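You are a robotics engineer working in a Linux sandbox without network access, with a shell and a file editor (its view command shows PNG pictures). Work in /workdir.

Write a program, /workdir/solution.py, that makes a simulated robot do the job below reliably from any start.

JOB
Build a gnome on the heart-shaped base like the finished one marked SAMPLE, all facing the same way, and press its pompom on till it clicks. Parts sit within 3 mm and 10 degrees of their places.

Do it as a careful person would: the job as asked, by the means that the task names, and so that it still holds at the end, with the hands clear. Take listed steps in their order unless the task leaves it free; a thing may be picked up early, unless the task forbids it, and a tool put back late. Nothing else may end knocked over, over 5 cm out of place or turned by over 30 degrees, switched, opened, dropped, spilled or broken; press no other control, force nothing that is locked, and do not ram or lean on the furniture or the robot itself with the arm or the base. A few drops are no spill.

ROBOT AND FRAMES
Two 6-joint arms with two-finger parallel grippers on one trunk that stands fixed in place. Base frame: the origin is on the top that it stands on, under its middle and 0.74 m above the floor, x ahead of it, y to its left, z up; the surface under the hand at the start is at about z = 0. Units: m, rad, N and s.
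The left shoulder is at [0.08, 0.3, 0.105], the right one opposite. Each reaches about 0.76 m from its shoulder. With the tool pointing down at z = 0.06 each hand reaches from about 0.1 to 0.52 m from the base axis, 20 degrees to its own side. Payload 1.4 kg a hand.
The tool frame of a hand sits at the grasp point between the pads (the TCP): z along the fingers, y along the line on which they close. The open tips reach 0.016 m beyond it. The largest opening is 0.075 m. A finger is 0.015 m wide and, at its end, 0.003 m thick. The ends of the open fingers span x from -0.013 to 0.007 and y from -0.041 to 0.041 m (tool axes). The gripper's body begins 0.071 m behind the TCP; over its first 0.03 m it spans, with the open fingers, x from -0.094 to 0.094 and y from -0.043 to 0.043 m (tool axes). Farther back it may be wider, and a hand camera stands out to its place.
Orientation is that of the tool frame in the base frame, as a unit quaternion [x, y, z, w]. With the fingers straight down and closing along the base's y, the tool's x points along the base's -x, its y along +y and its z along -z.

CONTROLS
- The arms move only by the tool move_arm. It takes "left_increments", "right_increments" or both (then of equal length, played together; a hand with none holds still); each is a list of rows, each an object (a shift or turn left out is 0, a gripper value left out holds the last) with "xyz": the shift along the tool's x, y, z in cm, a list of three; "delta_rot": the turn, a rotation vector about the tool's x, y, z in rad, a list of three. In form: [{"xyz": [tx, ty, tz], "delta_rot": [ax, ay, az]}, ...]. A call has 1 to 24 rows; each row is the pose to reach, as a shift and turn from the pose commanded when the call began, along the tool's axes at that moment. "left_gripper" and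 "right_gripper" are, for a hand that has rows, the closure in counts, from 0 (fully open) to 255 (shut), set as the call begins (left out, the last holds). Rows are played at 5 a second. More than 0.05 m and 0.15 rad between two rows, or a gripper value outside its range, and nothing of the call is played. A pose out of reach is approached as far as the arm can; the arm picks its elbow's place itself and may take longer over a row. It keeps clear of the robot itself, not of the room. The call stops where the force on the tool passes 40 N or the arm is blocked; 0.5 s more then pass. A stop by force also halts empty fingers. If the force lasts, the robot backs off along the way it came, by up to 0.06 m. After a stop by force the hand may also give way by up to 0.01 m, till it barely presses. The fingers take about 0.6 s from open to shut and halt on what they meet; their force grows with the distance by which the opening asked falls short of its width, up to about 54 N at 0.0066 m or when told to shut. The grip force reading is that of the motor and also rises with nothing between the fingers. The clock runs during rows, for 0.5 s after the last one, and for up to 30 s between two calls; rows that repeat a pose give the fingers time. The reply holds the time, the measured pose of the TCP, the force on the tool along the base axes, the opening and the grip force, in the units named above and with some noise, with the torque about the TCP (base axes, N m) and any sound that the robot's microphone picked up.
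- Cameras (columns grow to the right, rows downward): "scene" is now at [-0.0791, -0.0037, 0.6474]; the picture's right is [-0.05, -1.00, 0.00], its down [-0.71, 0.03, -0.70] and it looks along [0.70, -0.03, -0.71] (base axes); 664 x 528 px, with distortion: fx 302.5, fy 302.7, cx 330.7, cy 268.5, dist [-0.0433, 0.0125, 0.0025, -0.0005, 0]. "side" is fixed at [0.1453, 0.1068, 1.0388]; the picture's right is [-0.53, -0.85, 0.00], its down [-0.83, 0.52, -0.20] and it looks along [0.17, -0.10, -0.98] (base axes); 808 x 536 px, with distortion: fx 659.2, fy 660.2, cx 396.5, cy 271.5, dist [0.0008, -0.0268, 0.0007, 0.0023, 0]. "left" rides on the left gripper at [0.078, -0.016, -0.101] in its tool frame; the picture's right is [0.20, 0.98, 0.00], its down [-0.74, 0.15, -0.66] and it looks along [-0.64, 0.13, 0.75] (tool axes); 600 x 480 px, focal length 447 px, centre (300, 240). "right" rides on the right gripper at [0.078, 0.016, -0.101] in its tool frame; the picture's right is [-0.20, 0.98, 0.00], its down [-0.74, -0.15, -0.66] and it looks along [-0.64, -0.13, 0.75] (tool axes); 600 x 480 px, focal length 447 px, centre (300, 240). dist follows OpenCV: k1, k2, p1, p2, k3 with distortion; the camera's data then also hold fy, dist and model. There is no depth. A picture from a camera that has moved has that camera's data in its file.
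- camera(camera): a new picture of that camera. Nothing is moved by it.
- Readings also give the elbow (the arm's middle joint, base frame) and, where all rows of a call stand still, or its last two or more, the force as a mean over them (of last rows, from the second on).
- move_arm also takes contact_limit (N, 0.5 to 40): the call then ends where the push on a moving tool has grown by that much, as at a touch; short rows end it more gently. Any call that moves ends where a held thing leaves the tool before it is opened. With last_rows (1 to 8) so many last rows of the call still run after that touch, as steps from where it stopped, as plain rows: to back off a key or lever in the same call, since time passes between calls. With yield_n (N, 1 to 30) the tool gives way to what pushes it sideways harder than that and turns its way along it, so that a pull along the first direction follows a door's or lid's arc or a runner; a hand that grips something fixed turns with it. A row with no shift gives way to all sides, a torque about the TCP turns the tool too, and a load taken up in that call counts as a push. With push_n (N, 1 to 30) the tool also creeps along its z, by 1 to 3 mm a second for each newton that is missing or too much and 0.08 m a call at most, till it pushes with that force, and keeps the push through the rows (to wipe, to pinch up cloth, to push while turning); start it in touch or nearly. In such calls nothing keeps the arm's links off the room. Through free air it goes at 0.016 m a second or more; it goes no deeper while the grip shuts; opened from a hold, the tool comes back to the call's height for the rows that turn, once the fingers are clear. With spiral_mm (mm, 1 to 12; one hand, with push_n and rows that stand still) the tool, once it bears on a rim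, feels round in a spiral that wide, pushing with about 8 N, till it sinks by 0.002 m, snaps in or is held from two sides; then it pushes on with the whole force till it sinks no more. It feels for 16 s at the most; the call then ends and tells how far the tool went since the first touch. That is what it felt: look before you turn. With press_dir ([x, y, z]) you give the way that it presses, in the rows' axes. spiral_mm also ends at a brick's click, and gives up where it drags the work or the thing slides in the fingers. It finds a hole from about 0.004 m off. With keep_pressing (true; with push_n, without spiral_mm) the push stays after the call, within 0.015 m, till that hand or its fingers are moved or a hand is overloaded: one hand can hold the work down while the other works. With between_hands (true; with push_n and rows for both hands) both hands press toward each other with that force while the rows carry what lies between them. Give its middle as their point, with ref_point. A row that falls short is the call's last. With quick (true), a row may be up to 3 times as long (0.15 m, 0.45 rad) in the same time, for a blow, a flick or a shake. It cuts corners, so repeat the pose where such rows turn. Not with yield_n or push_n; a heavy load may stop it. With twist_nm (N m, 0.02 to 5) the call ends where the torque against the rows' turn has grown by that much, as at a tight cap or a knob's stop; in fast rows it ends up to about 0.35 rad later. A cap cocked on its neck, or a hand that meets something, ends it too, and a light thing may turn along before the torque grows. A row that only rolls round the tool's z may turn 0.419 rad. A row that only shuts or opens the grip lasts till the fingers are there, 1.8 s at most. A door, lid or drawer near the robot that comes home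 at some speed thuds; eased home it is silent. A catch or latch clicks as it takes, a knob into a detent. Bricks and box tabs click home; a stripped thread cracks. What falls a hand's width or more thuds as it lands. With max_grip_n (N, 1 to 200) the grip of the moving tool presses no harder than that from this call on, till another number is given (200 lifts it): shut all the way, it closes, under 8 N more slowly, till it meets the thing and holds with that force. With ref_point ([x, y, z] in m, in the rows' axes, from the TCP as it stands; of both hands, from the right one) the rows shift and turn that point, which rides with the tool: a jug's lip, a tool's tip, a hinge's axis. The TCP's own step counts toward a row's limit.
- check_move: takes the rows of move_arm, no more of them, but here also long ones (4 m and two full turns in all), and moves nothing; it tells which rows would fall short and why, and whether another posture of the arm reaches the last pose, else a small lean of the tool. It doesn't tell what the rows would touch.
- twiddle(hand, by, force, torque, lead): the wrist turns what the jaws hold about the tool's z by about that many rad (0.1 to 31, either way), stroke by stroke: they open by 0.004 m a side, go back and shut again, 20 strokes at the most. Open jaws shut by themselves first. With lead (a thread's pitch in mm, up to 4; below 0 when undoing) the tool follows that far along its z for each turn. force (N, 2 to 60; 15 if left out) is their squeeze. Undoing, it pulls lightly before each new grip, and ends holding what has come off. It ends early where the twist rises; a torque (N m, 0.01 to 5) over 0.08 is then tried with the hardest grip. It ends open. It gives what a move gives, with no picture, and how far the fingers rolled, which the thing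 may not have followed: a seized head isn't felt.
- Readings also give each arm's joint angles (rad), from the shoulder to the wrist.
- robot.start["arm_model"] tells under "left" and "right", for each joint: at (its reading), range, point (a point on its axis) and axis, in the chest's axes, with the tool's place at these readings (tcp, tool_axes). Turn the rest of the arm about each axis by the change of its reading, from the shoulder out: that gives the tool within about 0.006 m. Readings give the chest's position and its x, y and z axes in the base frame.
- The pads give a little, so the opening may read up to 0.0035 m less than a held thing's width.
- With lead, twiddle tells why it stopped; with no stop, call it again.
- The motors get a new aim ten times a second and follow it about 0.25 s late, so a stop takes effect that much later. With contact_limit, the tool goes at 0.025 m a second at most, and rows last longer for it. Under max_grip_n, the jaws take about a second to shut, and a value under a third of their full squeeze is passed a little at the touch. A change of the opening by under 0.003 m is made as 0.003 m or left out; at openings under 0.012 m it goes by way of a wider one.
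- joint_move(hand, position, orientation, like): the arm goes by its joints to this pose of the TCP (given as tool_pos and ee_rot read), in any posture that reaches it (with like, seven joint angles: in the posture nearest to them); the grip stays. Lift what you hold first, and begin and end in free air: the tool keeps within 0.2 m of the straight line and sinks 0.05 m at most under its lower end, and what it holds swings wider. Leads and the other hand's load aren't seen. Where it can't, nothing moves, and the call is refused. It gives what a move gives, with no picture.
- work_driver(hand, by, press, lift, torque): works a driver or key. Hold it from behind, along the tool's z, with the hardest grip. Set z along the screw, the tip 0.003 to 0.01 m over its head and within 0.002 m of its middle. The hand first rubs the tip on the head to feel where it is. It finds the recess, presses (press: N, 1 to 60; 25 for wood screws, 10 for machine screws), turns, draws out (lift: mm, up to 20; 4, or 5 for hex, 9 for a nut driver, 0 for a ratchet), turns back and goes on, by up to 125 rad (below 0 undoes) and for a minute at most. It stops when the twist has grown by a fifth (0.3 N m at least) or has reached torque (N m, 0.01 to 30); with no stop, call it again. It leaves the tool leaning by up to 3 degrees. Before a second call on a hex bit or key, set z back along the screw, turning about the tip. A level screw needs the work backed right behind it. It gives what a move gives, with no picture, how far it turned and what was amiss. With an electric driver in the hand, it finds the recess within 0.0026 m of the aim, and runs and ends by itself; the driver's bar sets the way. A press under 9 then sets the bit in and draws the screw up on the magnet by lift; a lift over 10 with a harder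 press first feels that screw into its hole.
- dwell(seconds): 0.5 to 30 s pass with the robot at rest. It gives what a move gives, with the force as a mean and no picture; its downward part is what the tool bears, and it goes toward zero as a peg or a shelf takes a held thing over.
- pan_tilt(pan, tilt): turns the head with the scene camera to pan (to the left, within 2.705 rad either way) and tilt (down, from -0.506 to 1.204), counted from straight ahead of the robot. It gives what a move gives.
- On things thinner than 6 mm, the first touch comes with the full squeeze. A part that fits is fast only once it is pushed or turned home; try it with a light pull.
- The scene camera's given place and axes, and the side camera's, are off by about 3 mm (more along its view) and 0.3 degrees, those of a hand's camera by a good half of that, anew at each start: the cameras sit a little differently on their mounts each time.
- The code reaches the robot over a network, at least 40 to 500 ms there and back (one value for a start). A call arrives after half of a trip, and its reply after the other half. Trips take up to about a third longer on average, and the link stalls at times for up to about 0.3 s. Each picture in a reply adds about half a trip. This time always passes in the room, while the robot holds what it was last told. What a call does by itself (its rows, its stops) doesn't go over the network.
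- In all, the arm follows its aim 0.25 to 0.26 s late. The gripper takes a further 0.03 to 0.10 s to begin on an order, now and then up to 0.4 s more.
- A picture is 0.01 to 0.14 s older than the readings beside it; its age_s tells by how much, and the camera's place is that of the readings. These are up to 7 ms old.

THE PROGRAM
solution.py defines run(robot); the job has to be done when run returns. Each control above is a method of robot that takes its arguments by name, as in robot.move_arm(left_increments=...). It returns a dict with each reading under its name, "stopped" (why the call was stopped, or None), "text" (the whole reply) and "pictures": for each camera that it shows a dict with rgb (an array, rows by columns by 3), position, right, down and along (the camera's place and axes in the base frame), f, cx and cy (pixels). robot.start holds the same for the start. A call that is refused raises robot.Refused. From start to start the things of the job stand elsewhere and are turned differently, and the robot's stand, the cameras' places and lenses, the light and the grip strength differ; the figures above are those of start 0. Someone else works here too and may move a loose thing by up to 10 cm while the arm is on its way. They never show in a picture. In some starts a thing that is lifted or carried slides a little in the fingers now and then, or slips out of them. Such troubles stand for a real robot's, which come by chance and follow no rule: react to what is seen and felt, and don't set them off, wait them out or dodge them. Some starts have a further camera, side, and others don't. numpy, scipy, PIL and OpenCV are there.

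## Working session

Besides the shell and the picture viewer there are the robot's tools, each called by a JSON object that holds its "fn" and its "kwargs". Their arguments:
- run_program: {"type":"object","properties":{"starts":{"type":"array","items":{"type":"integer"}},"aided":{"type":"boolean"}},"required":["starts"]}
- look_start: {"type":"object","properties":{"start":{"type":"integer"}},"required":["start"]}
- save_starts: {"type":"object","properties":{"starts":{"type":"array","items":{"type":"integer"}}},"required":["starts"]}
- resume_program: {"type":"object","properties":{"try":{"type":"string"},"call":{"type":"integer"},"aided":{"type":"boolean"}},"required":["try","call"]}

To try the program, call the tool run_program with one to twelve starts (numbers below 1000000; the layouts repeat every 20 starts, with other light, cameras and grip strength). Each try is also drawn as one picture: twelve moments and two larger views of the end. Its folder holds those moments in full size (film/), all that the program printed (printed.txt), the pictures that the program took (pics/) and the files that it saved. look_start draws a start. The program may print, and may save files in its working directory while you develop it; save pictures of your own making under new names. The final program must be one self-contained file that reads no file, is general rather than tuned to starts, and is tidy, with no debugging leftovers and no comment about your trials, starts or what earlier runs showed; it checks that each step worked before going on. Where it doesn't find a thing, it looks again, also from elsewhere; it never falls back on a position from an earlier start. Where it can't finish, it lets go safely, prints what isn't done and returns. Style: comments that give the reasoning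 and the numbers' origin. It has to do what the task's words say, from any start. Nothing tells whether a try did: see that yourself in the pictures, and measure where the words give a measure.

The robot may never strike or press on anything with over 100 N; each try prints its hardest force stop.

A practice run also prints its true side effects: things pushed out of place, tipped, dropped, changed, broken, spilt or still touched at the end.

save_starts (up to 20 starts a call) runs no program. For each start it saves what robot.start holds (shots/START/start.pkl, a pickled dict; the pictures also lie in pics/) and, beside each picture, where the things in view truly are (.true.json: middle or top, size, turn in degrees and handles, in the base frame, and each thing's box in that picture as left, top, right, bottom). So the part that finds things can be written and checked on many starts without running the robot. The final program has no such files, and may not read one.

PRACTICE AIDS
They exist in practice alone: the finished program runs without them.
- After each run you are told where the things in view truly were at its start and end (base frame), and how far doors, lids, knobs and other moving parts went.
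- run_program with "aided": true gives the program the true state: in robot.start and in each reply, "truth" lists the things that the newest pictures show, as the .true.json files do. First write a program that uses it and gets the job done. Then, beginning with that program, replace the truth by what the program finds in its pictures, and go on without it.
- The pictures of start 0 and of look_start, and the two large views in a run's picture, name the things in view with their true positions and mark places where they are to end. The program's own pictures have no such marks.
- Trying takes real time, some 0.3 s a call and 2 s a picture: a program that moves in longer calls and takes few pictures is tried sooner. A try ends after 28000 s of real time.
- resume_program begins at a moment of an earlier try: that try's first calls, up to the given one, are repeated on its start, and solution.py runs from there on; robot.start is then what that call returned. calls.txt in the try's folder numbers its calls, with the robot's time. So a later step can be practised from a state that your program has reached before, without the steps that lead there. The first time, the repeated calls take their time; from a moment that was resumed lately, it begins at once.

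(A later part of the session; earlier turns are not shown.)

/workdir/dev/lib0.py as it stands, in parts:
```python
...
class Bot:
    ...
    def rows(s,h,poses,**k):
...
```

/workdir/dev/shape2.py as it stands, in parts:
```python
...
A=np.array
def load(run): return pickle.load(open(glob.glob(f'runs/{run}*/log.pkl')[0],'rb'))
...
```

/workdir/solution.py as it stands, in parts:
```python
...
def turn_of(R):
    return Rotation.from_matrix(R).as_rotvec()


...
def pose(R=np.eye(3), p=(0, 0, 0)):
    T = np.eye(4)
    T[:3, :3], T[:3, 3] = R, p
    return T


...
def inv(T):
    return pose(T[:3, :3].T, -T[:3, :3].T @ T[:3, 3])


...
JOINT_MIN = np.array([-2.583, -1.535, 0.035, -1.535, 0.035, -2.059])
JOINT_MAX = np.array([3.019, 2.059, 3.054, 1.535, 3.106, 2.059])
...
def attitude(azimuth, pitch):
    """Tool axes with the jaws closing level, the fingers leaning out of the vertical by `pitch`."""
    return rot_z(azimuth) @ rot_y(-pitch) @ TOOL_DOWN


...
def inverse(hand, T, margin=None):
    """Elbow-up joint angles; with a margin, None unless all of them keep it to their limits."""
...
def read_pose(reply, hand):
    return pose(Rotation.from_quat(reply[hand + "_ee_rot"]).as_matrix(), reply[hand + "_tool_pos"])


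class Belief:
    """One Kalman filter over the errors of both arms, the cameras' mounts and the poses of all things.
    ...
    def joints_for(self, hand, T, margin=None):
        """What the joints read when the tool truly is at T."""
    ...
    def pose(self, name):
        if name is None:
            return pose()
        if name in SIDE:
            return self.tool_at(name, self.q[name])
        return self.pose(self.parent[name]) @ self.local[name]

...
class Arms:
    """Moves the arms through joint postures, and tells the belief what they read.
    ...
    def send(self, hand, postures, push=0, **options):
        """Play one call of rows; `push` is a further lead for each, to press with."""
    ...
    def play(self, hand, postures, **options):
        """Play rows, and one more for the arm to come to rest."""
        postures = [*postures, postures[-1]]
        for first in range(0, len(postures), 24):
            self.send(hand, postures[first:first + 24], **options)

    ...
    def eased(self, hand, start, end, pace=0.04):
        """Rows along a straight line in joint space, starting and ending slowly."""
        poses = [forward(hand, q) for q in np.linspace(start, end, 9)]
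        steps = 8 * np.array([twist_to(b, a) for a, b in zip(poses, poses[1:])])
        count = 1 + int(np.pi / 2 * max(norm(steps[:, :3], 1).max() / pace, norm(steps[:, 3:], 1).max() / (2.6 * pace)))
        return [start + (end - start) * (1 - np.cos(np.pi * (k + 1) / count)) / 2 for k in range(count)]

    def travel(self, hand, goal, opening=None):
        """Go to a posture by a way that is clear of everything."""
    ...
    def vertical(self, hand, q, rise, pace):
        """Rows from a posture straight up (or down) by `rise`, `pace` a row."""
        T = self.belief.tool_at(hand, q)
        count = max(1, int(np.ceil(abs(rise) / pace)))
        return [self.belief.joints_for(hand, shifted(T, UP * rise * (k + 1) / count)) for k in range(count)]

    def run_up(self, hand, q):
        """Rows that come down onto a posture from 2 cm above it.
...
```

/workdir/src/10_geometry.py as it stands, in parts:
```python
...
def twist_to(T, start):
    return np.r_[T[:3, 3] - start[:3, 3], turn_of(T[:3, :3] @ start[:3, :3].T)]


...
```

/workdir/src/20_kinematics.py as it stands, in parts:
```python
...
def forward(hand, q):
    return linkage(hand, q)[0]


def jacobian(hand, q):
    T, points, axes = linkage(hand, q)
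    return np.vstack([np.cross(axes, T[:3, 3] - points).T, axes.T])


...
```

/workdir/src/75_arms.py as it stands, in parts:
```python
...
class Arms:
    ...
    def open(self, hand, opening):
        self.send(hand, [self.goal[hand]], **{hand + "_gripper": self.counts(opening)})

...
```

View /workdir/start0/pics/000_scene.png

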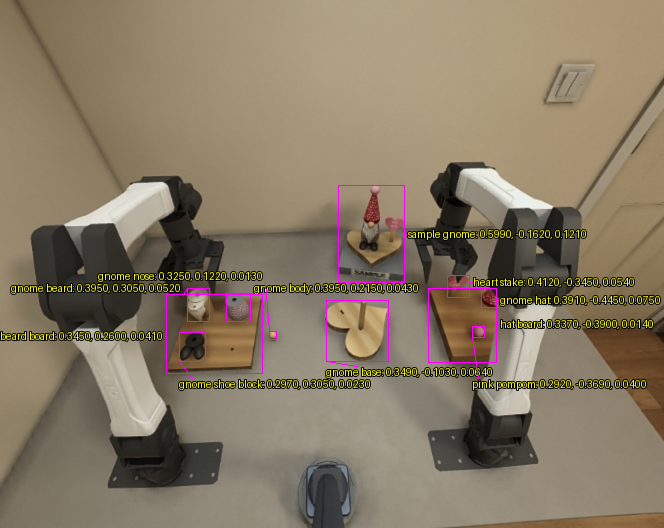

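```bash
cd /workdir; cat dev/sheet.py dev/crop.py; ls runs/002_start3/pics | head -80; cat dev/e2.py; ls v
```

```text
import sys,cv2,numpy as np,glob,os
# sheet.py run out cols scale ids...
run,out,cols,sc=sys.argv[1],sys.argv[2],int(sys.argv[3]),float(sys.argv[4])
d=glob.glob(f'runs/{run}*')[0]; ims=[]
for i in sys.argv[5:]:
    f=glob.glob(f'{d}/pics/{i}*.png')[0]; im=cv2.imread(f)
    if 'left' in f or 'right' in f: im=im[::-1,::-1][110:].copy()
    im=cv2.resize(im,(int(600*sc),int(370*sc)),interpolation=cv2.INTER_AREA if sc<1 else cv2.INTER_CUBIC)
    cv2.putText(im,os.path.basename(f)[:-4],(3,14),0,.5,(0,255,255),1); ims.append(im)
while len(ims)%cols: ims.append(ims[0]*0)
cv2.imwrite(f'v/{out}.png',np.vstack([np.hstack(ims[i:i+cols]) for i in range(0,len(ims),cols)]))
import sys,cv2,numpy as np,glob,os
# crop.py run out cols size  id:x:y:half ...   (x,y in the upright, top-110-cut picture)
run,out,cols,size=sys.argv[1],sys.argv[2],int(sys.argv[3]),int(sys.argv[4])
d=glob.glob(f'runs/{run}*')[0]; ims=[]
for a in sys.argv[5:]:
    i,x,y,h=a.split(':');x,y,h=int(x),int(y),int(h)
    f=glob.glob(f'{d}/pics/{i}*.png')[0]; im=cv2.imread(f)
    if 'left' in f or 'right' in f: im=im[::-1,::-1].copy(); y+=110
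    im=cv2.copyMakeBorder(im,200,200,200,200,0)[y-h+200:y+h+200,x-h+200:x+h+200]
    im=cv2.resize(im,(size,size),interpolation=cv2.INTER_CUBIC)
    cv2.putText(im,a,(3,14),0,.5,(0,255,255),1); ims.append(im)
while len(ims)%cols: ims.append(ims[0]*0)
cv2.imwrite(f'v/{out}.png',np.vstack([np.hstack(ims[i:i+cols]) for i in range(0,len(ims),cols)]))
000_left.json
000_left.png
000_right.json
000_right.png
000_scene.json
000_scene.png
000_side.json
000_side.png
003_scene.json
003_scene.png
005_left.json
005_left.png
008_left.json
008_left.png
010_left.json
010_left.png
013_left.json
013_left.png
016_left.json
016_left.png
018_left.json
018_left.png
021_left.json
021_left.png
023_left.json
023_left.png
026_left.json
026_left.png
028_left.json
028_left.png
032_left.json
032_left.png
033_scene.json
033_scene.png
035_left.json
035_left.png
039_right.json
039_right.png
041_right.json
041_right.png
043_right.json
043_right.png
046_right.json
046_right.png
049_right.json
049_right.png
051_scene.json
051_scene.png
053_right.json
053_right.png
def run(robot):
    b=Bot(robot); T=truth(robot.start); rng=np.random.default_rng(1)
    try:
        for h in SIDE:
            p,R=b.cmd[h]
            b.line(h,p+[-.05,0,.08],tool_R(0,.3))
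        b.snap('scene')
        c=A(T['gnome base']['centre']); c[2]=.05
        for h in SIDE:
            s=SIDE[h]; a0=np.arctan2(c[1]-s*.3,c[0]-.06); V=[]
            while len(V)<26:
                az=a0+rng.uniform(-1.1,1.1); pi=rng.uniform(0,.65); d=rng.uniform(.2,.33)
                p,R=view(h,c+rng.normal(0,.01,3),az,pi,d,.17)
                q=ik(h,p,R)
                if q is None or p[2]<.165 or (p+R@CAMP[h])[2]<.17 or np.any(q<LO+.05) or np.any(q>HI-.05): continue
                V.append((az,p,R))
            V.sort(key=lambda v:s*v[0]*-1)
            V=V[::2]+V[1::2][::-1]
            for az,p,R in V:
                b.jgo(h,p,R); b.snap(h,'base')
            b.jgo(h,A([.3,s*.3,.2]),tool_R(0,.3))
        # hand looks at hand
        for h,o in (('right','left'),('left','right')):
            s=SIDE[o]
            for az,pi,g in ((-60,40,0),(-100,40,0),(-20,40,0),(10,40,0),(-60,65,0),(-60,20,255)):
                P=A([.28,s*.05,.21]); R=tool_R(np.radians(az*s),np.radians(pi))
                if b.jgo(o,P,R,**{o+'_gripper':g},hold=4) is None: continue
                b.snap(o,'own')
                p,R2=view(h,P+R@[-.02,0,-.04],np.radians(55*s),np.radians(40),.27,.15)
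                b.jgo(h,p,R2); b.snap(h,'hand'); b.snap('scene','hand')
            b.jgo(h,A([.3,-s*.3,.2]),tool_R(0,.3))
            for g in (40,80,120,160,200,230,0):
                b.line(o,b.cmd[o][0],hold=3,**{o+'_gripper':g}); b.snap(o,'open'); print(g,b.last[o+'_gripper_width'],b.last[o+'_grasp_force'])
            b.jgo(o,A([.3,s*.3,.2]),tool_R(0,.3))
    finally: b.save()
a.png
b.png
m0.png
m1.png
```

```bash
cd /workdir; python dev/sheet.py 002 a 3 0.8 005 008 013 016 023 032 039 043 049
```

```text
(no output)
```

View /workdir/v/a.png

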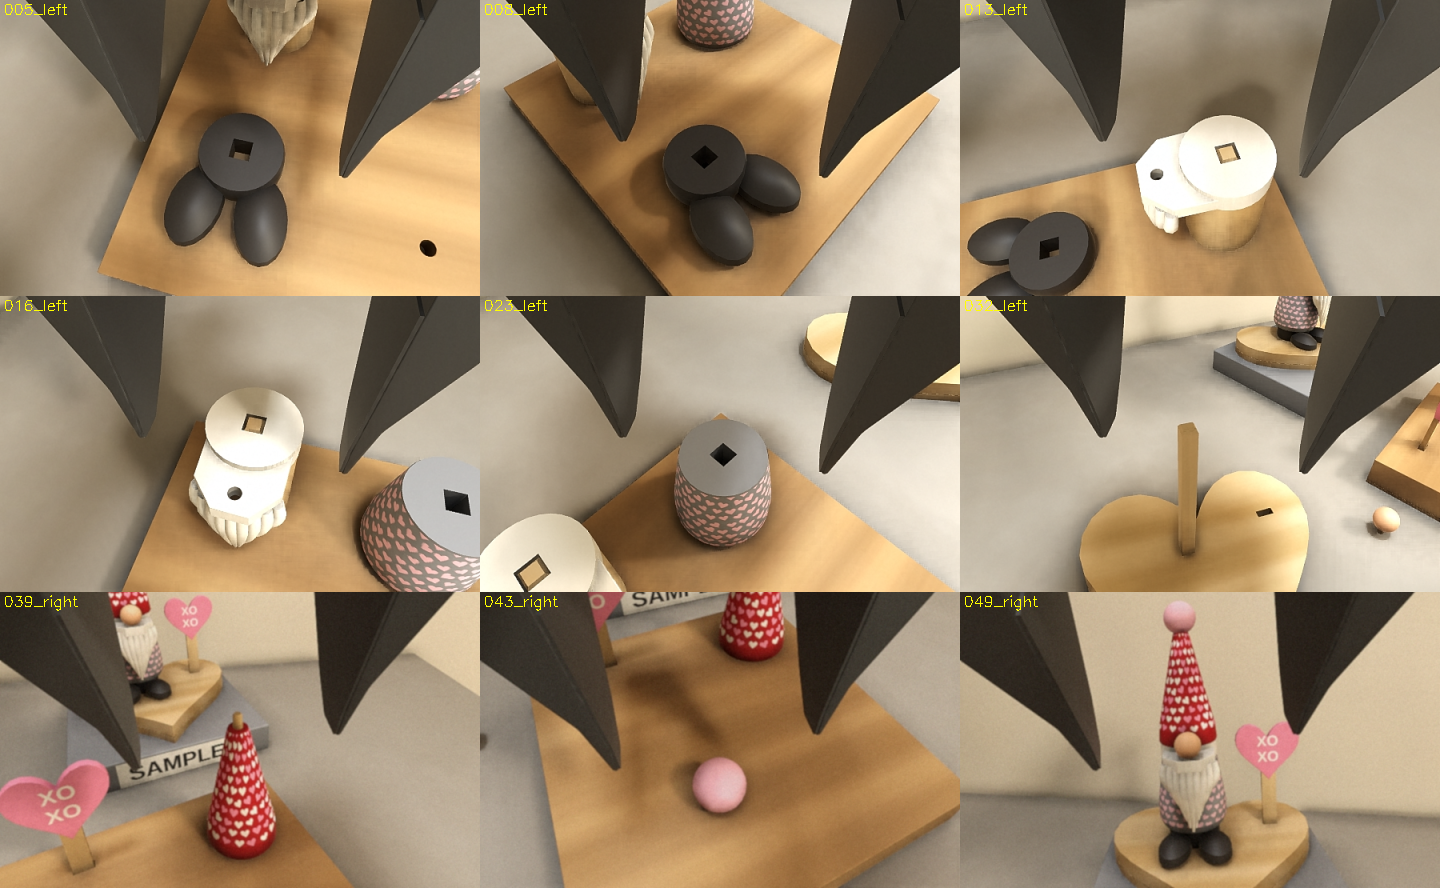

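```bash
cd /workdir; cat dev/t21.py dev/t22.py; python - <<'E'
exec(open('dev/shape2.py').read())
out=pickle.load(open('runs/008_start23/out.pkl','rb'))
np.set_printoptions(precision=1,suppress=True,linewidth=200)
for e in out[:34]:
    h=e['h']; J=jacobian(h,e['got']); tq=J.T@np.r_[e['F'],e['M']]
    print(f"{e['tag']:7s}",(e['got']-e['q'])*1000,(twist_to(forward(h,e['got']),forward(h,e['q']))*1000),np.round(tq,2).tolist())
E
```

```text
exec(open('dev/shape2.py').read())
import sys
np.set_printoptions(precision=1,suppress=True,linewidth=170,floatmode='fixed',sign=' ')
O=pickle.load(open(glob.glob(f'runs/{sys.argv[1]}*/out.pkl')[0],'rb'))
for o in O:
    e=twist_to(forward(o['h'],o['got']),forward(o['h'],o['q']))*1000
    print(o['h'][0],'%-7s'%o['tag'],e[:3],((o['got']-o['q'])*1000).round().astype(int).tolist(),''.join('+' if x>0 else '-' for x in o['lead']))
exec(open('dev/shape2.py').read())
np.set_printoptions(precision=2,suppress=True,linewidth=170,floatmode='fixed',sign=' ')
O=pickle.load(open(glob.glob(f'runs/008*/out.pkl')[0],'rb'))
G=[]
for o in O:
    if o['tag']=='travel': G.append([]); off=np.zeros(6); continue
    c=o['goal']+o['lead']+off; tau=jacobian(o['h'],o['got']).T@np.r_[o['F'],o['M']]
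    if o['tag'][0] in 'hrf': G[-1].append((o['tag'],(c-o['got'])*1000,tau,twist_to(forward(o['h'],o['got']),forward(o['h'],c))*1000))
    if o['tag'].startswith('hover'): off=off-(1 if o['tag']=='hover0' else .5)*(o['got']-o['goal'])
E_=[];T_=[];X=[]
for g in G:
    e=A([x[1] for x in g]); t=A([x[2] for x in g]); x=A([x[3] for x in g]); E_.append(e-e.mean(0)); T_.append(t-t.mean(0)); X.append(x-x.mean(0)); print('tau mean',t.mean(0),'cart sd',x.std(0))
E_=np.vstack(E_);T_=np.vstack(T_)
print('sd e',E_.std(0),'sd tau',T_.std(0)); print('corr',[round(np.corrcoef(E_[:,j],T_[:,j])[0,1],2) for j in range(6)]); print(np.corrcoef(E_.T))
for x in G[0]: print(x[0],x[1],x[2],x[3])
travel  [ -3.5  16.1 -36.6  10.   -7.8   1.4] [  3.1  -4.2   5.9 -12.9  -0.7  -0.4] [0.13, 0.27, 0.83, 0.64, -0.1, -0.08]
hover0  [ -5.1 -10.5   6.9   6.2  -5.6  -4. ] [-1.1  3.6  0.5  1.7  3.7 -1.4] [0.25, -0.47, -1.19, -0.79, -0.05, 0.05]
hover1  [-0.7  3.9 -2.6 -2.9 -2.3 -1.9] [ 0.8 -1.2 -0.2 -1.3 -0.1 -2.2] [-0.16, -0.03, -0.67, -0.54, 0.11, -0.04]
hover2  [ 4.2 -2.9  8.7 -8.5  5.1  2.2] [-0.7 -0.5 -1.  -1.2 -4.   0.7] [-0.13, -0.45, -1.2, -0.76, 0.11, -0.02]
hover3  [  3.   10.3 -11.4   5.9   4.3   3. ] [ 0.5 -1.8 -0.2  4.2  1.   2. ] [-0.28, -0.41, -1.33, -0.93, 0.17, -0.04]
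rest3   [ 0.8  6.7 -9.   5.  -0.9  1.9] [ 0.3 -1.3  0.2  0.8  2.8  0.1] [0.02, -0.29, -1.26, -0.95, -0.0, 0.06]
fly     [-1.1 -3.7  9.5 -7.5 -1.9 -0.4] [-0.2  0.5 -1.3 -2.   0.1 -0.4] [0.3, 0.03, -0.83, -0.73, -0.09, 0.05]
hover5  [ 0.9 -2.5  6.9 -6.8 -2.9 -0.2] [-0.6 -0.5 -0.9 -3.1  0.4 -2.9] [-0.23, -0.39, -1.46, -1.06, 0.13, 0.0]
rest5   [ 1.3 -2.9  5.2 -4.9  0.8  1.7] [-0.4 -0.2 -0.2 -2.7 -1.4  0.6] [0.21, -0.46, -1.4, -0.97, -0.03, 0.06]
fly     [ 1.4 -8.1 11.4 -4.4 -0.3  1.6] [-1.5  1.1 -0.7 -2.   0.1 -0.4] [0.41, -0.36, -1.14, -0.79, -0.12, 0.11]
hover7  [ 1.1 -3.7  2.4 -1.4  1.3  2.6] [-0.5  0.1  0.7 -3.1 -1.5  1.6] [-0.05, -0.43, -1.03, -0.66, 0.06, 0.0]
rest8   [ 1.7  0.9 -2.1 -0.   1.4  2.2] [-0.1 -0.7  0.4 -1.6 -0.8  0.8] [0.17, -0.33, -0.84, -0.54, -0.02, 0.04]
fly     [-2.3 -2.4  8.3 -8.3 -0.7 -4.2] [ 0.7  0.6 -1.2  0.  -2.4 -1.3] [0.23, -0.3, -0.97, -0.63, -0.06, -0.0]
down40  [-0.6 -3.9 -4.3  3.9 -2.1 -0.2] [-0.1 -0.1  2.5 -4.3 -1.2 -0.9] [-0.11, -0.98, -1.47, -0.69, 0.13, -0.01]
up10    [-0.2 -4.1 -8.4  7.3 -2.7  2.3] [-0.3 -0.4  3.7 -6.7 -0.5  0.2] [0.31, 0.3, -0.34, -0.43, -0.09, 0.0]
up40    [-0.3  1.6  3.7 -8.9 -4.5  1. ] [ 0.3 -1.6 -1.  -5.6  1.1 -1.8] [-0.52, 0.53, 1.46, 0.98, 0.21, -0.1]
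travel  [-13.1   0.3 -26.4  10.9  -3.3 -15.4] [  1.3   3.7   7.3   3.1 -14.1  -1.9] [0.14, 0.04, 0.23, 0.18, -0.11, 0.07]
hover0  [13.4  1.8 14.2 -2.2  6.9 11.1] [-1.9 -2.9 -4.8  2.2 12.6 -0.5] [-0.22, -0.32, -0.56, -0.25, 0.18, -0.04]
hover1  [-2.  -6.1  2.3  1.8  0.6  3.5] [-1.3  0.6  0.7 -1.4 -2.2  5.4] [-0.16, -0.24, -0.9, -0.59, 0.12, -0.01]
hover2  [-8.4 -1.2  6.  -7.1 -5.  -3.7] [ 0.6  1.6 -1.1 -2.8 -1.7  2.8] [-0.19, -0.32, -0.89, -0.51, 0.13, 0.01]
hover3  [ 1.3 -0.6 -2.5  3.  -3.5  1.6] [-0.4 -1.   0.7 -3.9  0.1 -1.5] [-0.3, -0.36, -1.03, -0.59, 0.22, -0.08]
rest3   [ 3.4  1.3 -3.3  2.2 -0.5  3.3] [ 0.1 -1.2  0.6 -1.9  0.1 -0.8] [-0.21, -0.39, -0.9, -0.47, 0.17, -0.09]
fly     [ 6.   6.2 -8.5  3.4  4.5  4.4] [ 1.2 -1.3  0.9  1.9  0.4 -0. ] [-0.07, -0.27, -0.69, -0.38, 0.1, -0.02]
hover5  [ 7.   4.1 -2.1 -1.   4.4  3.4] [ 0.9 -1.5 -0.3  2.4  0.4 -2. ] [-0.08, -0.46, -0.98, -0.48, 0.07, -0.02]
rest5   [ 3.   3.6 -6.3  3.1  2.   1.2] [ 0.6 -0.6  0.8  1.2  0.2 -1. ] [-0.11, -0.19, -0.86, -0.61, 0.11, -0.02]
fly     [ 0.7 -0.  -1.9  0.2 -0.2 -1.9] [ 0.3 -0.2  0.6  0.6 -1.6 -2.5] [-0.2, -0.12, -0.73, -0.49, 0.15, -0.04]
hover7  [-5.2  2.3 -8.1  3.7 -2.5 -5.2] [ 0.8  1.2  1.7  0.1 -1.6 -0.5] [-0.21, -0.54, -1.44, -0.8, 0.18, -0.02]
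rest8   [-2.4 -0.5 -4.2  3.3 -1.  -2.4] [-0.   0.6  1.2  0.1 -1.3 -0.2] [-0.15, -0.19, -0.8, -0.57, 0.11, -0.01]
fly     [-4.  -4.4  7.5 -5.6 -5.8 -3.2] [-0.4  0.3 -0.9 -3.8 -1.8 -1.5] [-0.04, 0.0, -0.75, -0.64, 0.01, 0.01]
down40  [ 2.2 -6.6  9.3 -7.  -2.5  2.2] [-0.7 -1.1 -0.8 -3.7 -4.2 -1.5] [-0.13, -0.44, -1.02, -0.56, 0.1, -0.03]
up10    [ 0.9 -6.3  7.1 -5.3 -3.1  1.1] [-0.6 -0.8 -0.3 -3.7 -4.2 -1.5] [-0.29, 0.22, 0.37, 0.12, 0.2, -0.07]
up40    [-3.1  6.5  4.2 -4.9 -3.5  1.6] [ 1.   0.1 -2.7 -3.2  6.   2.9] [0.15, 0.69, 1.56, 0.78, -0.12, 0.05]
travel  [ -3.9   3.3 -22.5  12.3  -7.4  -2.8] [ 1.   0.6  5.3  7.4 -0.3  2.8] [-0.0, 0.61, 1.37, 0.98, -0.06, -0.14]
hover0  [-0.5 -1.5 -1.1  0.1 -3.   0.5] [-0.2  0.3  0.9  3.8  0.6  1.1] [-0.17, -0.61, -1.4, -0.87, 0.14, 0.02]
```

```bash
cd /workdir; cat > dev/e8.py <<'E'
import pickle
def run(robot):
    B=Belief(robot.start); A=Arms(robot,B); out=[]; h='left'
    A.play(h,[q.clip(JOINT_MIN+.05,JOINT_MAX-.05) for q in A.vertical(h,B.q[h],.06,.02)])
    T0=pose(attitude(-.55,.72),(.31,0.05,.2)); q=B.joints_for(h,T0); A.travel(h,q); A.play(h,A.run_up(h,q))
    print(A.reply['text'])
    cap=[]; real=robot.move_arm
    class R:
        def move_arm(s,**k): cap.append(k); return real(**k)
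    A.robot=R(); A.play(h,A.run_up(h,q)); rows=cap[-1]['left_increments']; print(len(rows),rows[-1])
    def rec(tag,r,**k):
        out.append(dict(tag=tag,T=read_pose(r,h),j=r[h+'_joint angles'],F=r[h+'_wrist_force'],M=r[h+'_ft_torque'],t=r['clock'],**k))
    def mod(rows,dx=(0,0,0),dr=(0,0,0)): return [dict(xyz=(np.array(r['xyz'])+dx).tolist(),delta_rot=(np.array(r['delta_rot'])+dr).tolist()) for r in rows]
    for k in range(10): rec('same',real(left_increments=rows))
    rec('dwell',robot.dwell(seconds=1)); rec('dwell',robot.dwell(seconds=1))
    for k in range(8): rec('y+.4',real(left_increments=mod(rows,(0,.04,0))))
    for k in range(8): rec('rz+4',real(left_increments=mod(rows,dr=(0,0,.004))))
    for k in range(8): rec('hold',real(left_increments=rows+[rows[-1]]*4))
    for k in range(4): rec('zero',real(left_increments=[rows[-1]]))
    for k in range(8): rec('slow',real(left_increments=rows,contact_limit=40))
    up=[dict(xyz=(T0[:3,:3].T@[0,0,z]).tolist(),delta_rot=[0,0,0]) for z in (1.5,3,2.5,2,1.5,1,.5,0,0)]
    for k in range(8): rec('plain',real(left_increments=up))
    r=real(left_increments=up); p=np.array(r[h+'_tool_pos']); o=list(r[h+'_ee_rot'])
    for k in range(7):
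        robot.joint_move(hand=h,position=(p+[0,0,.03]).tolist(),orientation=o); rec('joint',robot.joint_move(hand=h,position=p.tolist(),orientation=o))
    pickle.dump(out,open('out.pkl','wb'))
E
cat src/*.py dev/e8.py > solution.py
```

```text
(no output)
```

{"fn": "run_program", "kwargs": {"starts": [23], "aided": true}}

```text
start 23: the program ran to its end; ended at 162 s after 75 calls; force stops 0; side effects: none; picture: runs/009_start23/film.png
truly, at the start (base frame, m): gnome base middle [0.315, -0.006, 0.064], turned -99.0 degrees; gnome shoe block middle [0.249, 0.313, 0.023], turned -92.0 degrees; gnome body middle [0.343, 0.22, 0.043], turned -92.0 degrees; gnome beard middle [0.347, 0.31, 0.052], turned -92.0 degrees; gnome nose middle [0.292, -0.146, 0.013], turned -110.0 degrees; gnome hat middle [0.342, -0.336, 0.075], turned -71.0 degrees; heart stake middle [0.328, -0.235, 0.054], turned -71.0 degrees; pink pompom middle [0.223, -0.297, 0.04], turned -71.0 degrees; beard board middle [0.295, 0.267, 0.041], turned -92.0 degrees; sample gnome middle [0.526, -0.265, 0.121], turned -74.0 degrees; hat board middle [0.273, -0.301, 0.014], turned -71.0 degrees
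truly, at the end (base frame, m): gnome base middle [0.315, -0.006, 0.064], turned -99.0 degrees; gnome shoe block middle [0.249, 0.313, 0.023], turned -92.0 degrees; gnome body middle [0.343, 0.22, 0.043], turned -92.0 degrees; gnome beard middle [0.347, 0.31, 0.052], turned -92.0 degrees; gnome nose middle [0.292, -0.146, 0.013], turned -110.0 degrees; gnome hat middle [0.342, -0.336, 0.075], turned -71.0 degrees; heart stake middle [0.328, -0.235, 0.054], turned -71.0 degrees; pink pompom middle [0.223, -0.297, 0.04], turned -71.0 degrees; sample gnome middle [0.526, -0.265, 0.121], turned -74.0 degrees; hat board middle [0.273, -0.301, 0.014], turned -71.0 degrees; beard board middle [0.295, 0.267, 0.041], turned -92.0 degrees
clock: 7.3
left_tool_pos: [0.3094, 0.0504, 0.1988]
left_ee_rot: [0.255, 0.9, -0.096, 0.34]
left_wrist_force: [2.0, -1.8, 2.3]
left_ft_torque: [0.06, -0.01, 0.0]
left_gripper_width: 0.075
left_grasp_force: 0.2
left_joint angles: [0.85, -0.141, 0.0, 1.782, 0.803, 1.766, 0.225]
left_elbow: [0.0489, 0.313, 0.366]
right_tool_pos: [0.3967, -0.2952, 0.1193]
right_ee_rot: [0.005, 1.0, 0.004, -0.017]
right_wrist_force: [0.0, 0.4, -0.7]
right_ft_torque: [0.04, -0.03, -0.01]
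right_gripper_width: 0.075
right_grasp_force: 0.1
right_joint angles: [0.009, 0.461, 0.0, 1.286, 1.429, 1.564, 0.017]
right_elbow: [0.197, -0.2991, 0.3419]
left joints allow a turn about the tool's z of: [2.443, -1.92]
chest position: [-0.0002, 0.0, 0.105]
chest axes: [[1.0, 0.0, 0.0], [0.0, 1.0, 0.0], [0.0, 0.0, 1.0]]
head pan, tilt: [0.01, 0.955]
8 {'xyz': [0.0, -1.3877787807814457e-14, -5.551115123125783e-15], 'delta_rot': [1.9786755526808572e-16, 2.7755575615628914e-17, -2.3075739472776874e-16]}
```

```bash
cd /workdir; cat > dev/t23.py <<'E'
exec(open('dev/shape2.py').read())
import sys
np.set_printoptions(precision=1,suppress=True,linewidth=170,floatmode='fixed',sign=' ')
O=pickle.load(open(glob.glob(f'runs/{sys.argv[1]}*/out.pkl')[0],'rb'))
for o in O: print('%-6s'%o['tag'],twist_to(o['T'],O[0]['T'])*1000,np.round((A(o['j'])-O[0]['j'])*1000).astype(int)[[0,1,3,4,5,6]].tolist(),o['F'],o['t'])
E
python dev/t23.py 009
```

```text
same   [ 0.0  0.0  0.0  0.0  0.0  0.0] [0, 0, 0, 0, 0, 0] [2.2, -1.5, 2.2] 11.9
same   [-0.3 -0.6  0.0  1.2  1.6 -2.0] [2, 2, -2, 2, 0, 2] [1.1, -1.1, 0.8] 14.3
same   [ 0.4  0.7  1.1  1.9  1.4 -3.8] [-3, 2, -7, 7, -3, -5] [1.0, -1.4, 1.5] 16.6
same   [ 0.9  0.6  0.7  4.4  0.7 -4.9] [-5, 3, -7, 5, -3, -7] [1.9, -1.7, 1.6] 18.9
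same   [-0.6 -0.3  0.2  2.5 -3.4 -3.2] [4, 0, 0, 0, 4, -2] [1.1, -0.4, 0.5] 21.2
same   [-0.2 -1.8  0.3  4.9  2.5 -5.1] [5, 7, -7, 4, 2, 0] [2.1, -1.4, 2.1] 23.4
same   [ 0.0 -0.9  1.2  3.7  0.9 -3.1] [2, 3, -8, 5, 0, -2] [1.5, -1.4, 2.2] 25.8
same   [-0.2  0.7 -0.6  1.7  3.4 -2.2] [-2, 0, 4, 0, -3, -4] [1.2, -1.9, 1.1] 28.1
same   [-1.0 -1.7 -0.3  2.4  0.5 -6.1] [5, 3, -2, 0, 2, -2] [2.4, -0.9, 1.5] 30.4
same   [ 1.4 -1.3  0.1 -1.1  0.3 -2.5] [-3, 7, -5, -2, -5, -4] [1.7, -2.4, 2.2] 32.6
dwell  [ 1.4 -1.3  0.0 -1.1  0.3 -2.5] [-2, 5, -5, -2, -5, -2] [1.0, -1.4, 2.3] 34.3
dwell  [ 1.2 -1.1 -0.3 -0.6  2.1 -2.7] [-2, 5, -3, -2, -5, -2] [1.7, -1.4, 2.5] 36.0
y+.4   [ 0.1 -0.3 -0.7  3.0  1.1 -1.3] [0, 2, 2, 0, 2, -2] [1.2, -1.4, 1.7] 38.3
y+.4   [ 0.4  0.4  0.4  6.1  4.1 -7.1] [-3, 5, -8, 11, -5, -7] [1.1, -1.6, 1.8] 40.6
y+.4   [ 0.1  0.1  0.5  1.9  1.4 -3.8] [-2, 0, -3, 4, -3, -4] [2.3, -1.6, 3.3] 42.9
y+.4   [ 0.0  1.7 -1.5  1.2  1.6 -2.0] [-3, -5, 11, -5, -3, -5] [1.0, -1.4, 0.8] 45.2
y+.4   [-0.1  1.4  0.6  6.2  0.2 -4.2] [-2, -2, -2, 7, -2, -9] [1.9, -2.0, 1.5] 47.5
y+.4   [-0.4  1.3  0.4  1.2  1.6 -2.0] [-3, -4, 2, 4, -3, -4] [1.4, -1.2, 2.4] 49.8
y+.4   [-0.1  0.8  0.8  0.1  1.9 -4.5] [-3, -2, -2, 4, -7, -5] [0.4, -1.3, 1.5] 52.1
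y+.4   [ 2.3  2.2  1.0  1.9  1.4 -3.8] [-12, 2, -5, 4, -9, -14] [1.0, -2.1, 1.3] 54.4
rz+4   [ 1.1  1.2 -0.3  1.9 -1.3 -5.9] [-7, 0, 2, -2, -7, -12] [1.4, -2.8, 2.0] 56.7
rz+4   [  0.0   1.8   0.1   8.0  -3.7 -12.2] [-3, -4, 2, 2, -3, -16] [1.4, -1.1, 1.2] 59.0
rz+4   [  1.6   3.7  -1.6   9.2  -2.1 -14.2] [-12, -5, 11, -3, -12, -26] [2.3, -1.5, 2.4] 61.3
rz+4   [  1.1   2.0   0.2  12.2  -1.0 -15.5] [-7, 3, -5, 9, -7, -23] [2.8, -1.1, 2.9] 63.6
rz+4   [  1.1   1.7   0.1  12.3  -5.7 -19.3] [-5, -2, 2, 0, -7, -28] [2.6, -1.2, 0.9] 65.9
rz+4   [  1.4   1.2   0.7  19.0  -2.9 -17.1] [-3, 7, -10, 11, -2, -26] [2.2, -1.6, 1.5] 68.2
rz+4   [  0.7   0.7  -0.4  15.5  -6.6 -22.2] [-2, 0, 2, -2, -3, -28] [1.8, -1.5, 1.5] 70.5
rz+4   [  1.3   1.1   0.8  18.0  -9.9 -25.4] [-2, 0, -2, 0, -2, -33] [1.0, -1.0, 1.9] 72.8
hold   [  1.5   1.8  -1.0  22.2  -7.2 -28.7] [-3, 2, 2, 0, -3, -39] [2.5, -1.2, 1.4] 75.9
hold   [  2.1   1.5   0.6  21.0 -11.5 -28.8] [-3, 3, -5, 2, -3, -39] [0.9, -0.9, 1.8] 79.0
hold   [  0.5   2.1  -0.5  17.5 -11.7 -25.2] [-2, -5, 9, -5, -3, -35] [2.4, -1.4, 2.3] 82.1
hold   [  1.7   2.1  -0.7  18.0  -8.0 -29.9] [-7, 0, 2, -2, -10, -40] [1.5, -1.4, 1.2] 85.2
hold   [  0.1   2.0  -0.7  20.3 -11.3 -27.0] [-2, -4, 7, -2, -2, -37] [2.0, -2.2, 1.8] 88.3
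hold   [  1.7   1.7  -1.0  21.1 -13.5 -30.4] [-3, -2, 9, -9, -2, -40] [2.2, -1.9, 2.0] 91.4
hold   [  2.2   1.4  -0.2  16.7 -10.3 -28.4] [-5, 2, 2, -5, -5, -39] [2.1, -1.0, 2.5] 94.5
hold   [  1.4   1.6  -0.2  18.7 -10.1 -27.2] [-3, 0, 0, 0, -5, -37] [1.7, -1.9, 1.6] 97.6
zero   [  1.4   1.7  -0.2  18.7 -10.1 -27.2] [-3, 0, 0, 0, -5, -37] [1.5, -1.8, 2.1] 98.5
zero   [  1.4   1.7  -0.2  18.7 -10.1 -27.2] [-3, 0, 0, 0, -5, -37] [1.0, -2.0, 0.6] 99.4
zero   [  1.3   1.7  -0.3  18.5 -10.8 -27.7] [-3, 0, 0, 0, -5, -37] [2.5, -1.7, 1.5] 100.3
zero   [  1.3   1.7  -0.3  18.5 -10.8 -27.7] [-3, 0, 0, 0, -5, -37] [1.5, -1.7, 1.0] 101.2
slow   [  1.7   1.8   0.8  22.8 -12.0 -28.2] [-3, 2, -3, 4, 0, -39] [3.1, -1.2, 2.0] 104.2
slow   [  0.1   1.0   1.3  19.0  -6.3 -25.8] [0, 2, -8, 11, -3, -32] [1.4, -1.5, 1.4] 107.3
slow   [  2.4   2.4   0.4  21.0  -8.8 -26.7] [-8, 3, -5, 4, -7, -42] [2.0, -0.8, 2.8] 110.3
slow   [  1.9   1.8   0.2  19.2 -11.0 -29.5] [-5, 0, 0, -2, -5, -40] [2.0, -1.7, 2.0] 113.4
slow   [  2.4   1.5   0.2  19.1 -12.9 -25.0] [-5, 3, -2, -2, -2, -37] [1.6, -0.9, 1.1] 116.5
slow   [  1.3   1.8  -0.7  21.7  -9.0 -28.5] [-3, 0, 2, 0, -3, -39] [1.9, -0.8, 2.1] 119.5
slow   [  1.6   1.5   1.2  16.2 -12.1 -28.2] [-5, 0, -2, 0, -7, -37] [1.2, -2.0, 2.1] 122.6
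slow   [  1.5   0.6  -0.7  16.7 -10.3 -28.4] [-2, 2, 4, -5, -5, -35] [1.8, -2.1, 2.3] 125.7
plain  [  1.1   0.7  -0.6  16.7 -10.3 -28.4] [-2, 0, 2, -3, -5, -35] [1.3, -2.0, 0.6] 128.2
plain  [ -0.3   1.8  -0.9  17.4  -7.8 -28.1] [-2, -5, 9, -3, -5, -35] [1.6, -1.9, 2.1] 130.7
plain  [ -0.6   1.5   1.7  14.9  -9.8 -29.1] [0, -5, 0, 4, -5, -35] [2.1, -2.3, 1.9] 133.2
plain  [  0.6   1.9   1.1  11.9 -10.9 -27.8] [-3, -7, 4, -2, -5, -35] [0.7, -0.9, 1.1] 135.6
plain  [  0.5   1.8  -0.8  14.9  -9.8 -29.1] [-3, -5, 9, -5, -7, -35] [1.3, -1.5, 1.9] 138.2
plain  [  0.3   0.8   0.3  13.1  -9.3 -29.8] [-2, -4, 4, -3, -7, -35] [1.8, -1.7, 1.7] 140.7
plain  [ -0.1   1.0   1.8  13.1  -9.3 -29.8] [-2, -4, -2, 2, -7, -33] [1.6, -2.4, 1.7] 143.2
plain  [ -0.2   0.0   0.5  11.3  -8.8 -30.5] [0, -4, 4, -3, -7, -32] [1.8, -0.6, 1.3] 145.7
joint  [  1.3  -0.6  -1.0  20.9  -2.3 -27.5] [-2, 10, -8, 4, -7, -33] [1.5, -2.8, 3.2] 150.2
joint  [  0.7  -1.5  -1.4  19.6  -2.6 -30.5] [2, 10, -7, 4, -7, -32] [1.9, -2.5, 3.4] 152.1
joint  [  0.5  -0.7  -2.1  22.6   1.2 -29.7] [0, 12, -5, 5, -7, -32] [2.3, -2.3, 2.9] 154.2
joint  [  0.4  -0.7  -1.7  21.5   1.5 -32.1] [0, 12, -7, 7, -7, -32] [1.7, -2.3, 2.5] 156.2
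joint  [  0.7  -0.5  -1.9  22.1  -0.6 -29.5] [0, 12, -7, 5, -7, -32] [1.3, -2.1, 2.1] 158.1
joint  [  0.8  -1.1  -2.2  23.3   1.0 -31.5] [2, 14, -8, 5, -7, -32] [2.8, -2.3, 2.2] 160.1
joint  [  0.2  -1.6  -1.7  20.3  -0.1 -30.1] [2, 12, -8, 5, -7, -32] [2.1, -2.4, 3.4] 162.1
```

```bash
cd /workdir; python - <<'E'
exec(open('dev/shape2.py').read())
np.set_printoptions(precision=1,suppress=True,linewidth=170,floatmode='fixed',sign=' ')
O=pickle.load(open(glob.glob(f'runs/008*/out.pkl')[0],'rb'))
for a,b in zip(O,O[1:]):
    if b['tag'].startswith('rest'):
        h=b['h']; print(b['tag'],twist_to(forward(h,a['got']),forward(h,a['q']))[:3]*1000,twist_to(forward(h,b['got']),forward(h,a['got']))*1000,(b['got']-a['got'])*1000,(b['q']-a['goal'])*1000)
E
```

```text
rest3 [ 0.5 -1.8 -0.2] [ 0.0 -0.4 -2.7 -1.3  2.3 -0.9] [-0.7  0.2 10.2 -9.9 -3.1  0.4] [ 1.5  3.7  7.7 -9.0  2.2  1.5]
rest5 [-0.6 -0.5 -0.9] [-0.1  0.1 -4.8 -1.2 -1.6  2.0] [  0.8  -3.9  24.0 -21.5   2.3   1.9] [  0.5  -3.5  25.7 -23.4  -1.4  -0.1]
rest8 [-0.5  0.1  0.7] [ 0.1 -0.8 -7.9  0.0 -0.0 -0.0] [  1.2  -0.7  32.2 -31.2   0.7   1.0] [  0.6  -5.3  36.6 -32.7   0.6   1.3]
rest3 [-0.4 -1.0  0.7] [ 0.3 -0.7 -2.8  0.0  0.0 -0.0] [  2.8  -1.1  12.2 -10.9   1.3   2.4] [  0.6  -3.0  13.0 -10.1  -1.8   0.8]
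rest5 [ 0.9 -1.5 -0.3] [ 0.2  0.1 -4.0 -0.0  0.0 -0.0] [ -0.5  -2.8  18.4 -15.7  -0.2  -0.4] [  3.5  -2.2  22.6 -19.8   2.2   1.7]
rest8 [ 0.8  1.2  1.7] [-0.4  0.0 -7.6  0.0 -0.5  0.1] [  0.2  -8.5  37.5 -29.5   0.2   0.2] [ -2.6  -5.7  33.7 -29.0  -1.3  -2.6]
rest3 [-0.7 -0.5  1.1] [ 0.2  1.1 -1.4  3.0 -3.8  0.8] [  1.9  -1.0   8.9 -12.5   1.8   0.1] [-0.3  0.9  6.8 -3.4 -1.3  1.5]
rest5 [ 0.9  0.8 -0.8] [-0.8  0.3 -4.9 -0.7 -0.2  1.8] [  2.4  -2.8  22.3 -19.0   0.8   0.2] [ -0.3  -0.3  22.0 -21.9  -0.0  -0.2]
rest8 [ 0.8 -0.6 -0.9] [-0.3 -0.2 -7.8 -0.0 -0.0 -0.0] [  0.4  -4.5  35.7 -31.0   0.3   0.3] [ -2.6  -4.0  37.8 -34.3  -3.2  -0.1]
rest3 [-1.0  0.2 -0.9] [ 0.2  0.0 -4.2 -0.1  2.4 -0.1] [ -0.1  -0.7  16.8 -13.7  -0.0   0.0] [  1.9  -5.9  18.8 -13.9   2.4   0.8]
rest5 [-0.5 -0.5 -0.7] [ 0.8 -0.0 -5.1  1.9  0.1  0.5] [ -1.7  -1.5  21.9 -20.4  -2.7  -1.0] [  0.2  -4.5  24.8 -19.2   2.1   1.3]
rest8 [-0.1 -0.8  0.6] [ 0.3  1.6 -8.4  1.9  0.1  0.5] [  5.1  -5.7  38.5 -32.9   0.5   5.0] [ -2.7  -5.7  35.2 -28.3  -3.2  -4.3]
```

```bash
cd /workdir; cat > dev/e9.py <<'E'
import pickle
def run(robot):
    B=Belief(robot.start); A=Arms(robot,B); out=[]; h='left'
    A.play(h,[q.clip(JOINT_MIN+.05,JOINT_MAX-.05) for q in A.vertical(h,B.q[h],.06,.02)])
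    T0=pose(attitude(-.55,.72),(.31,0.05,.22)); q0=B.joints_for(h,T0); A.travel(h,q0)
    def rec(tag):
        r=A.reply; out.append(dict(tag=tag,T=read_pose(r,h),goal=A.goal[h].copy(),lead=A.lead[h].copy(),j=r[h+'_joint angles'],F=r[h+'_wrist_force'],t=r['clock']))
    way=np.array([1,1.2,1.5,-1.5,1,1.])*1e-3
    for tag,step,n,hold in (('s1',1,14,0),('s3',3,14,0),('s8',8,12,0),('s3h',3,12,3)):
        A.play(h,A.eased(h,A.goal[h],q0-way*40)+[q0-way*40,q0-way*25,q0-way*10,q0]); rec('start')
        for k in range(n): A.send(h,[A.goal[h]+way*step]*(1+hold)); rec(tag)
    for tag,step,n,centre in (('v1',.001,14,0),('v1c',.001,14,1),('v3c',.003,14,1),('v3',.003,12,0)):
        rows=A.run_up(h,q0); A.play(h,rows); rec('start')
        if centre: A.lead[h][[0,4,5]]*=.999; g=A.goal[h].copy(); 
        for k in range(n):
            q=A.vertical(h,A.goal[h],-step,1)[0]
            if centre and k==0:
                base=forward(h,A.goal[h]+A.lead[h]); A.lead[h][[0,4,5]]=0; row=inv(base)@forward(h,A.goal[h]+A.lead[h])
                robot.move_arm(left_increments=[{"xyz": (100 * row[:3, 3]).tolist(), "delta_rot": turn_of(row[:3, :3]).tolist()}])
            A.send(h,[q]); rec(tag)
    pickle.dump(out,open('out.pkl','wb'))
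E
cat src/*.py dev/e9.py > solution.py
cat > dev/t24.py <<'E'
exec(open('dev/shape2.py').read())
import sys
np.set_printoptions(precision=1,suppress=True,linewidth=170,floatmode='fixed',sign=' ')
O=pickle.load(open(glob.glob(f'runs/{sys.argv[1]}*/out.pkl')[0],'rb')); G=[]
for o in O:
    if o['tag']=='start': G.append([])
    G[-1].append(o)
for g in G:
    E=A([twist_to(o['T'],forward('left',o['goal']))*1000 for o in g]); Q=A([inverse('left',o['T'])-o['goal'] for o in g])*1000
    print(g[1]['tag'],'sd',E.std(0),'sd step',np.diff(E,axis=0).std(0))
    for k in range(3): print('  ','xyz'[k],E[:,k])
    for k in (0,2,5): print('   j',k,Q[:,k].round().astype(int).tolist())
E
```

```text
(no output)
```

{"fn": "run_program", "kwargs": {"starts": [23], "aided": true}}

```text
start 23: the program ran to its end; ended at 129 s after 118 calls; force stops 0; side effects: none; picture: runs/010_start23/film.png
truly, at the start (base frame, m): gnome base middle [0.315, -0.006, 0.064], turned -99.0 degrees; gnome shoe block middle [0.249, 0.313, 0.023], turned -92.0 degrees; gnome body middle [0.343, 0.22, 0.043], turned -92.0 degrees; gnome beard middle [0.347, 0.31, 0.052], turned -92.0 degrees; gnome nose middle [0.292, -0.146, 0.013], turned -110.0 degrees; gnome hat middle [0.342, -0.336, 0.075], turned -71.0 degrees; heart stake middle [0.328, -0.235, 0.054], turned -71.0 degrees; pink pompom middle [0.223, -0.297, 0.04], turned -71.0 degrees; beard board middle [0.295, 0.267, 0.041], turned -92.0 degrees; sample gnome middle [0.526, -0.265, 0.121], turned -74.0 degrees; hat board middle [0.273, -0.301, 0.014], turned -71.0 degrees
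truly, at the end (base frame, m): gnome base middle [0.315, -0.006, 0.064], turned -99.0 degrees; gnome shoe block middle [0.249, 0.313, 0.023], turned -92.0 degrees; gnome body middle [0.343, 0.22, 0.043], turned -92.0 degrees; gnome beard middle [0.347, 0.31, 0.052], turned -92.0 degrees; gnome nose middle [0.292, -0.146, 0.013], turned -110.0 degrees; gnome hat middle [0.342, -0.336, 0.075], turned -71.0 degrees; heart stake middle [0.328, -0.235, 0.054], turned -71.0 degrees; pink pompom middle [0.223, -0.297, 0.04], turned -71.0 degrees; sample gnome middle [0.526, -0.265, 0.121], turned -74.0 degrees; hat board middle [0.273, -0.301, 0.014], turned -71.0 degrees; beard board middle [0.295, 0.267, 0.041], turned -92.0 degrees
```

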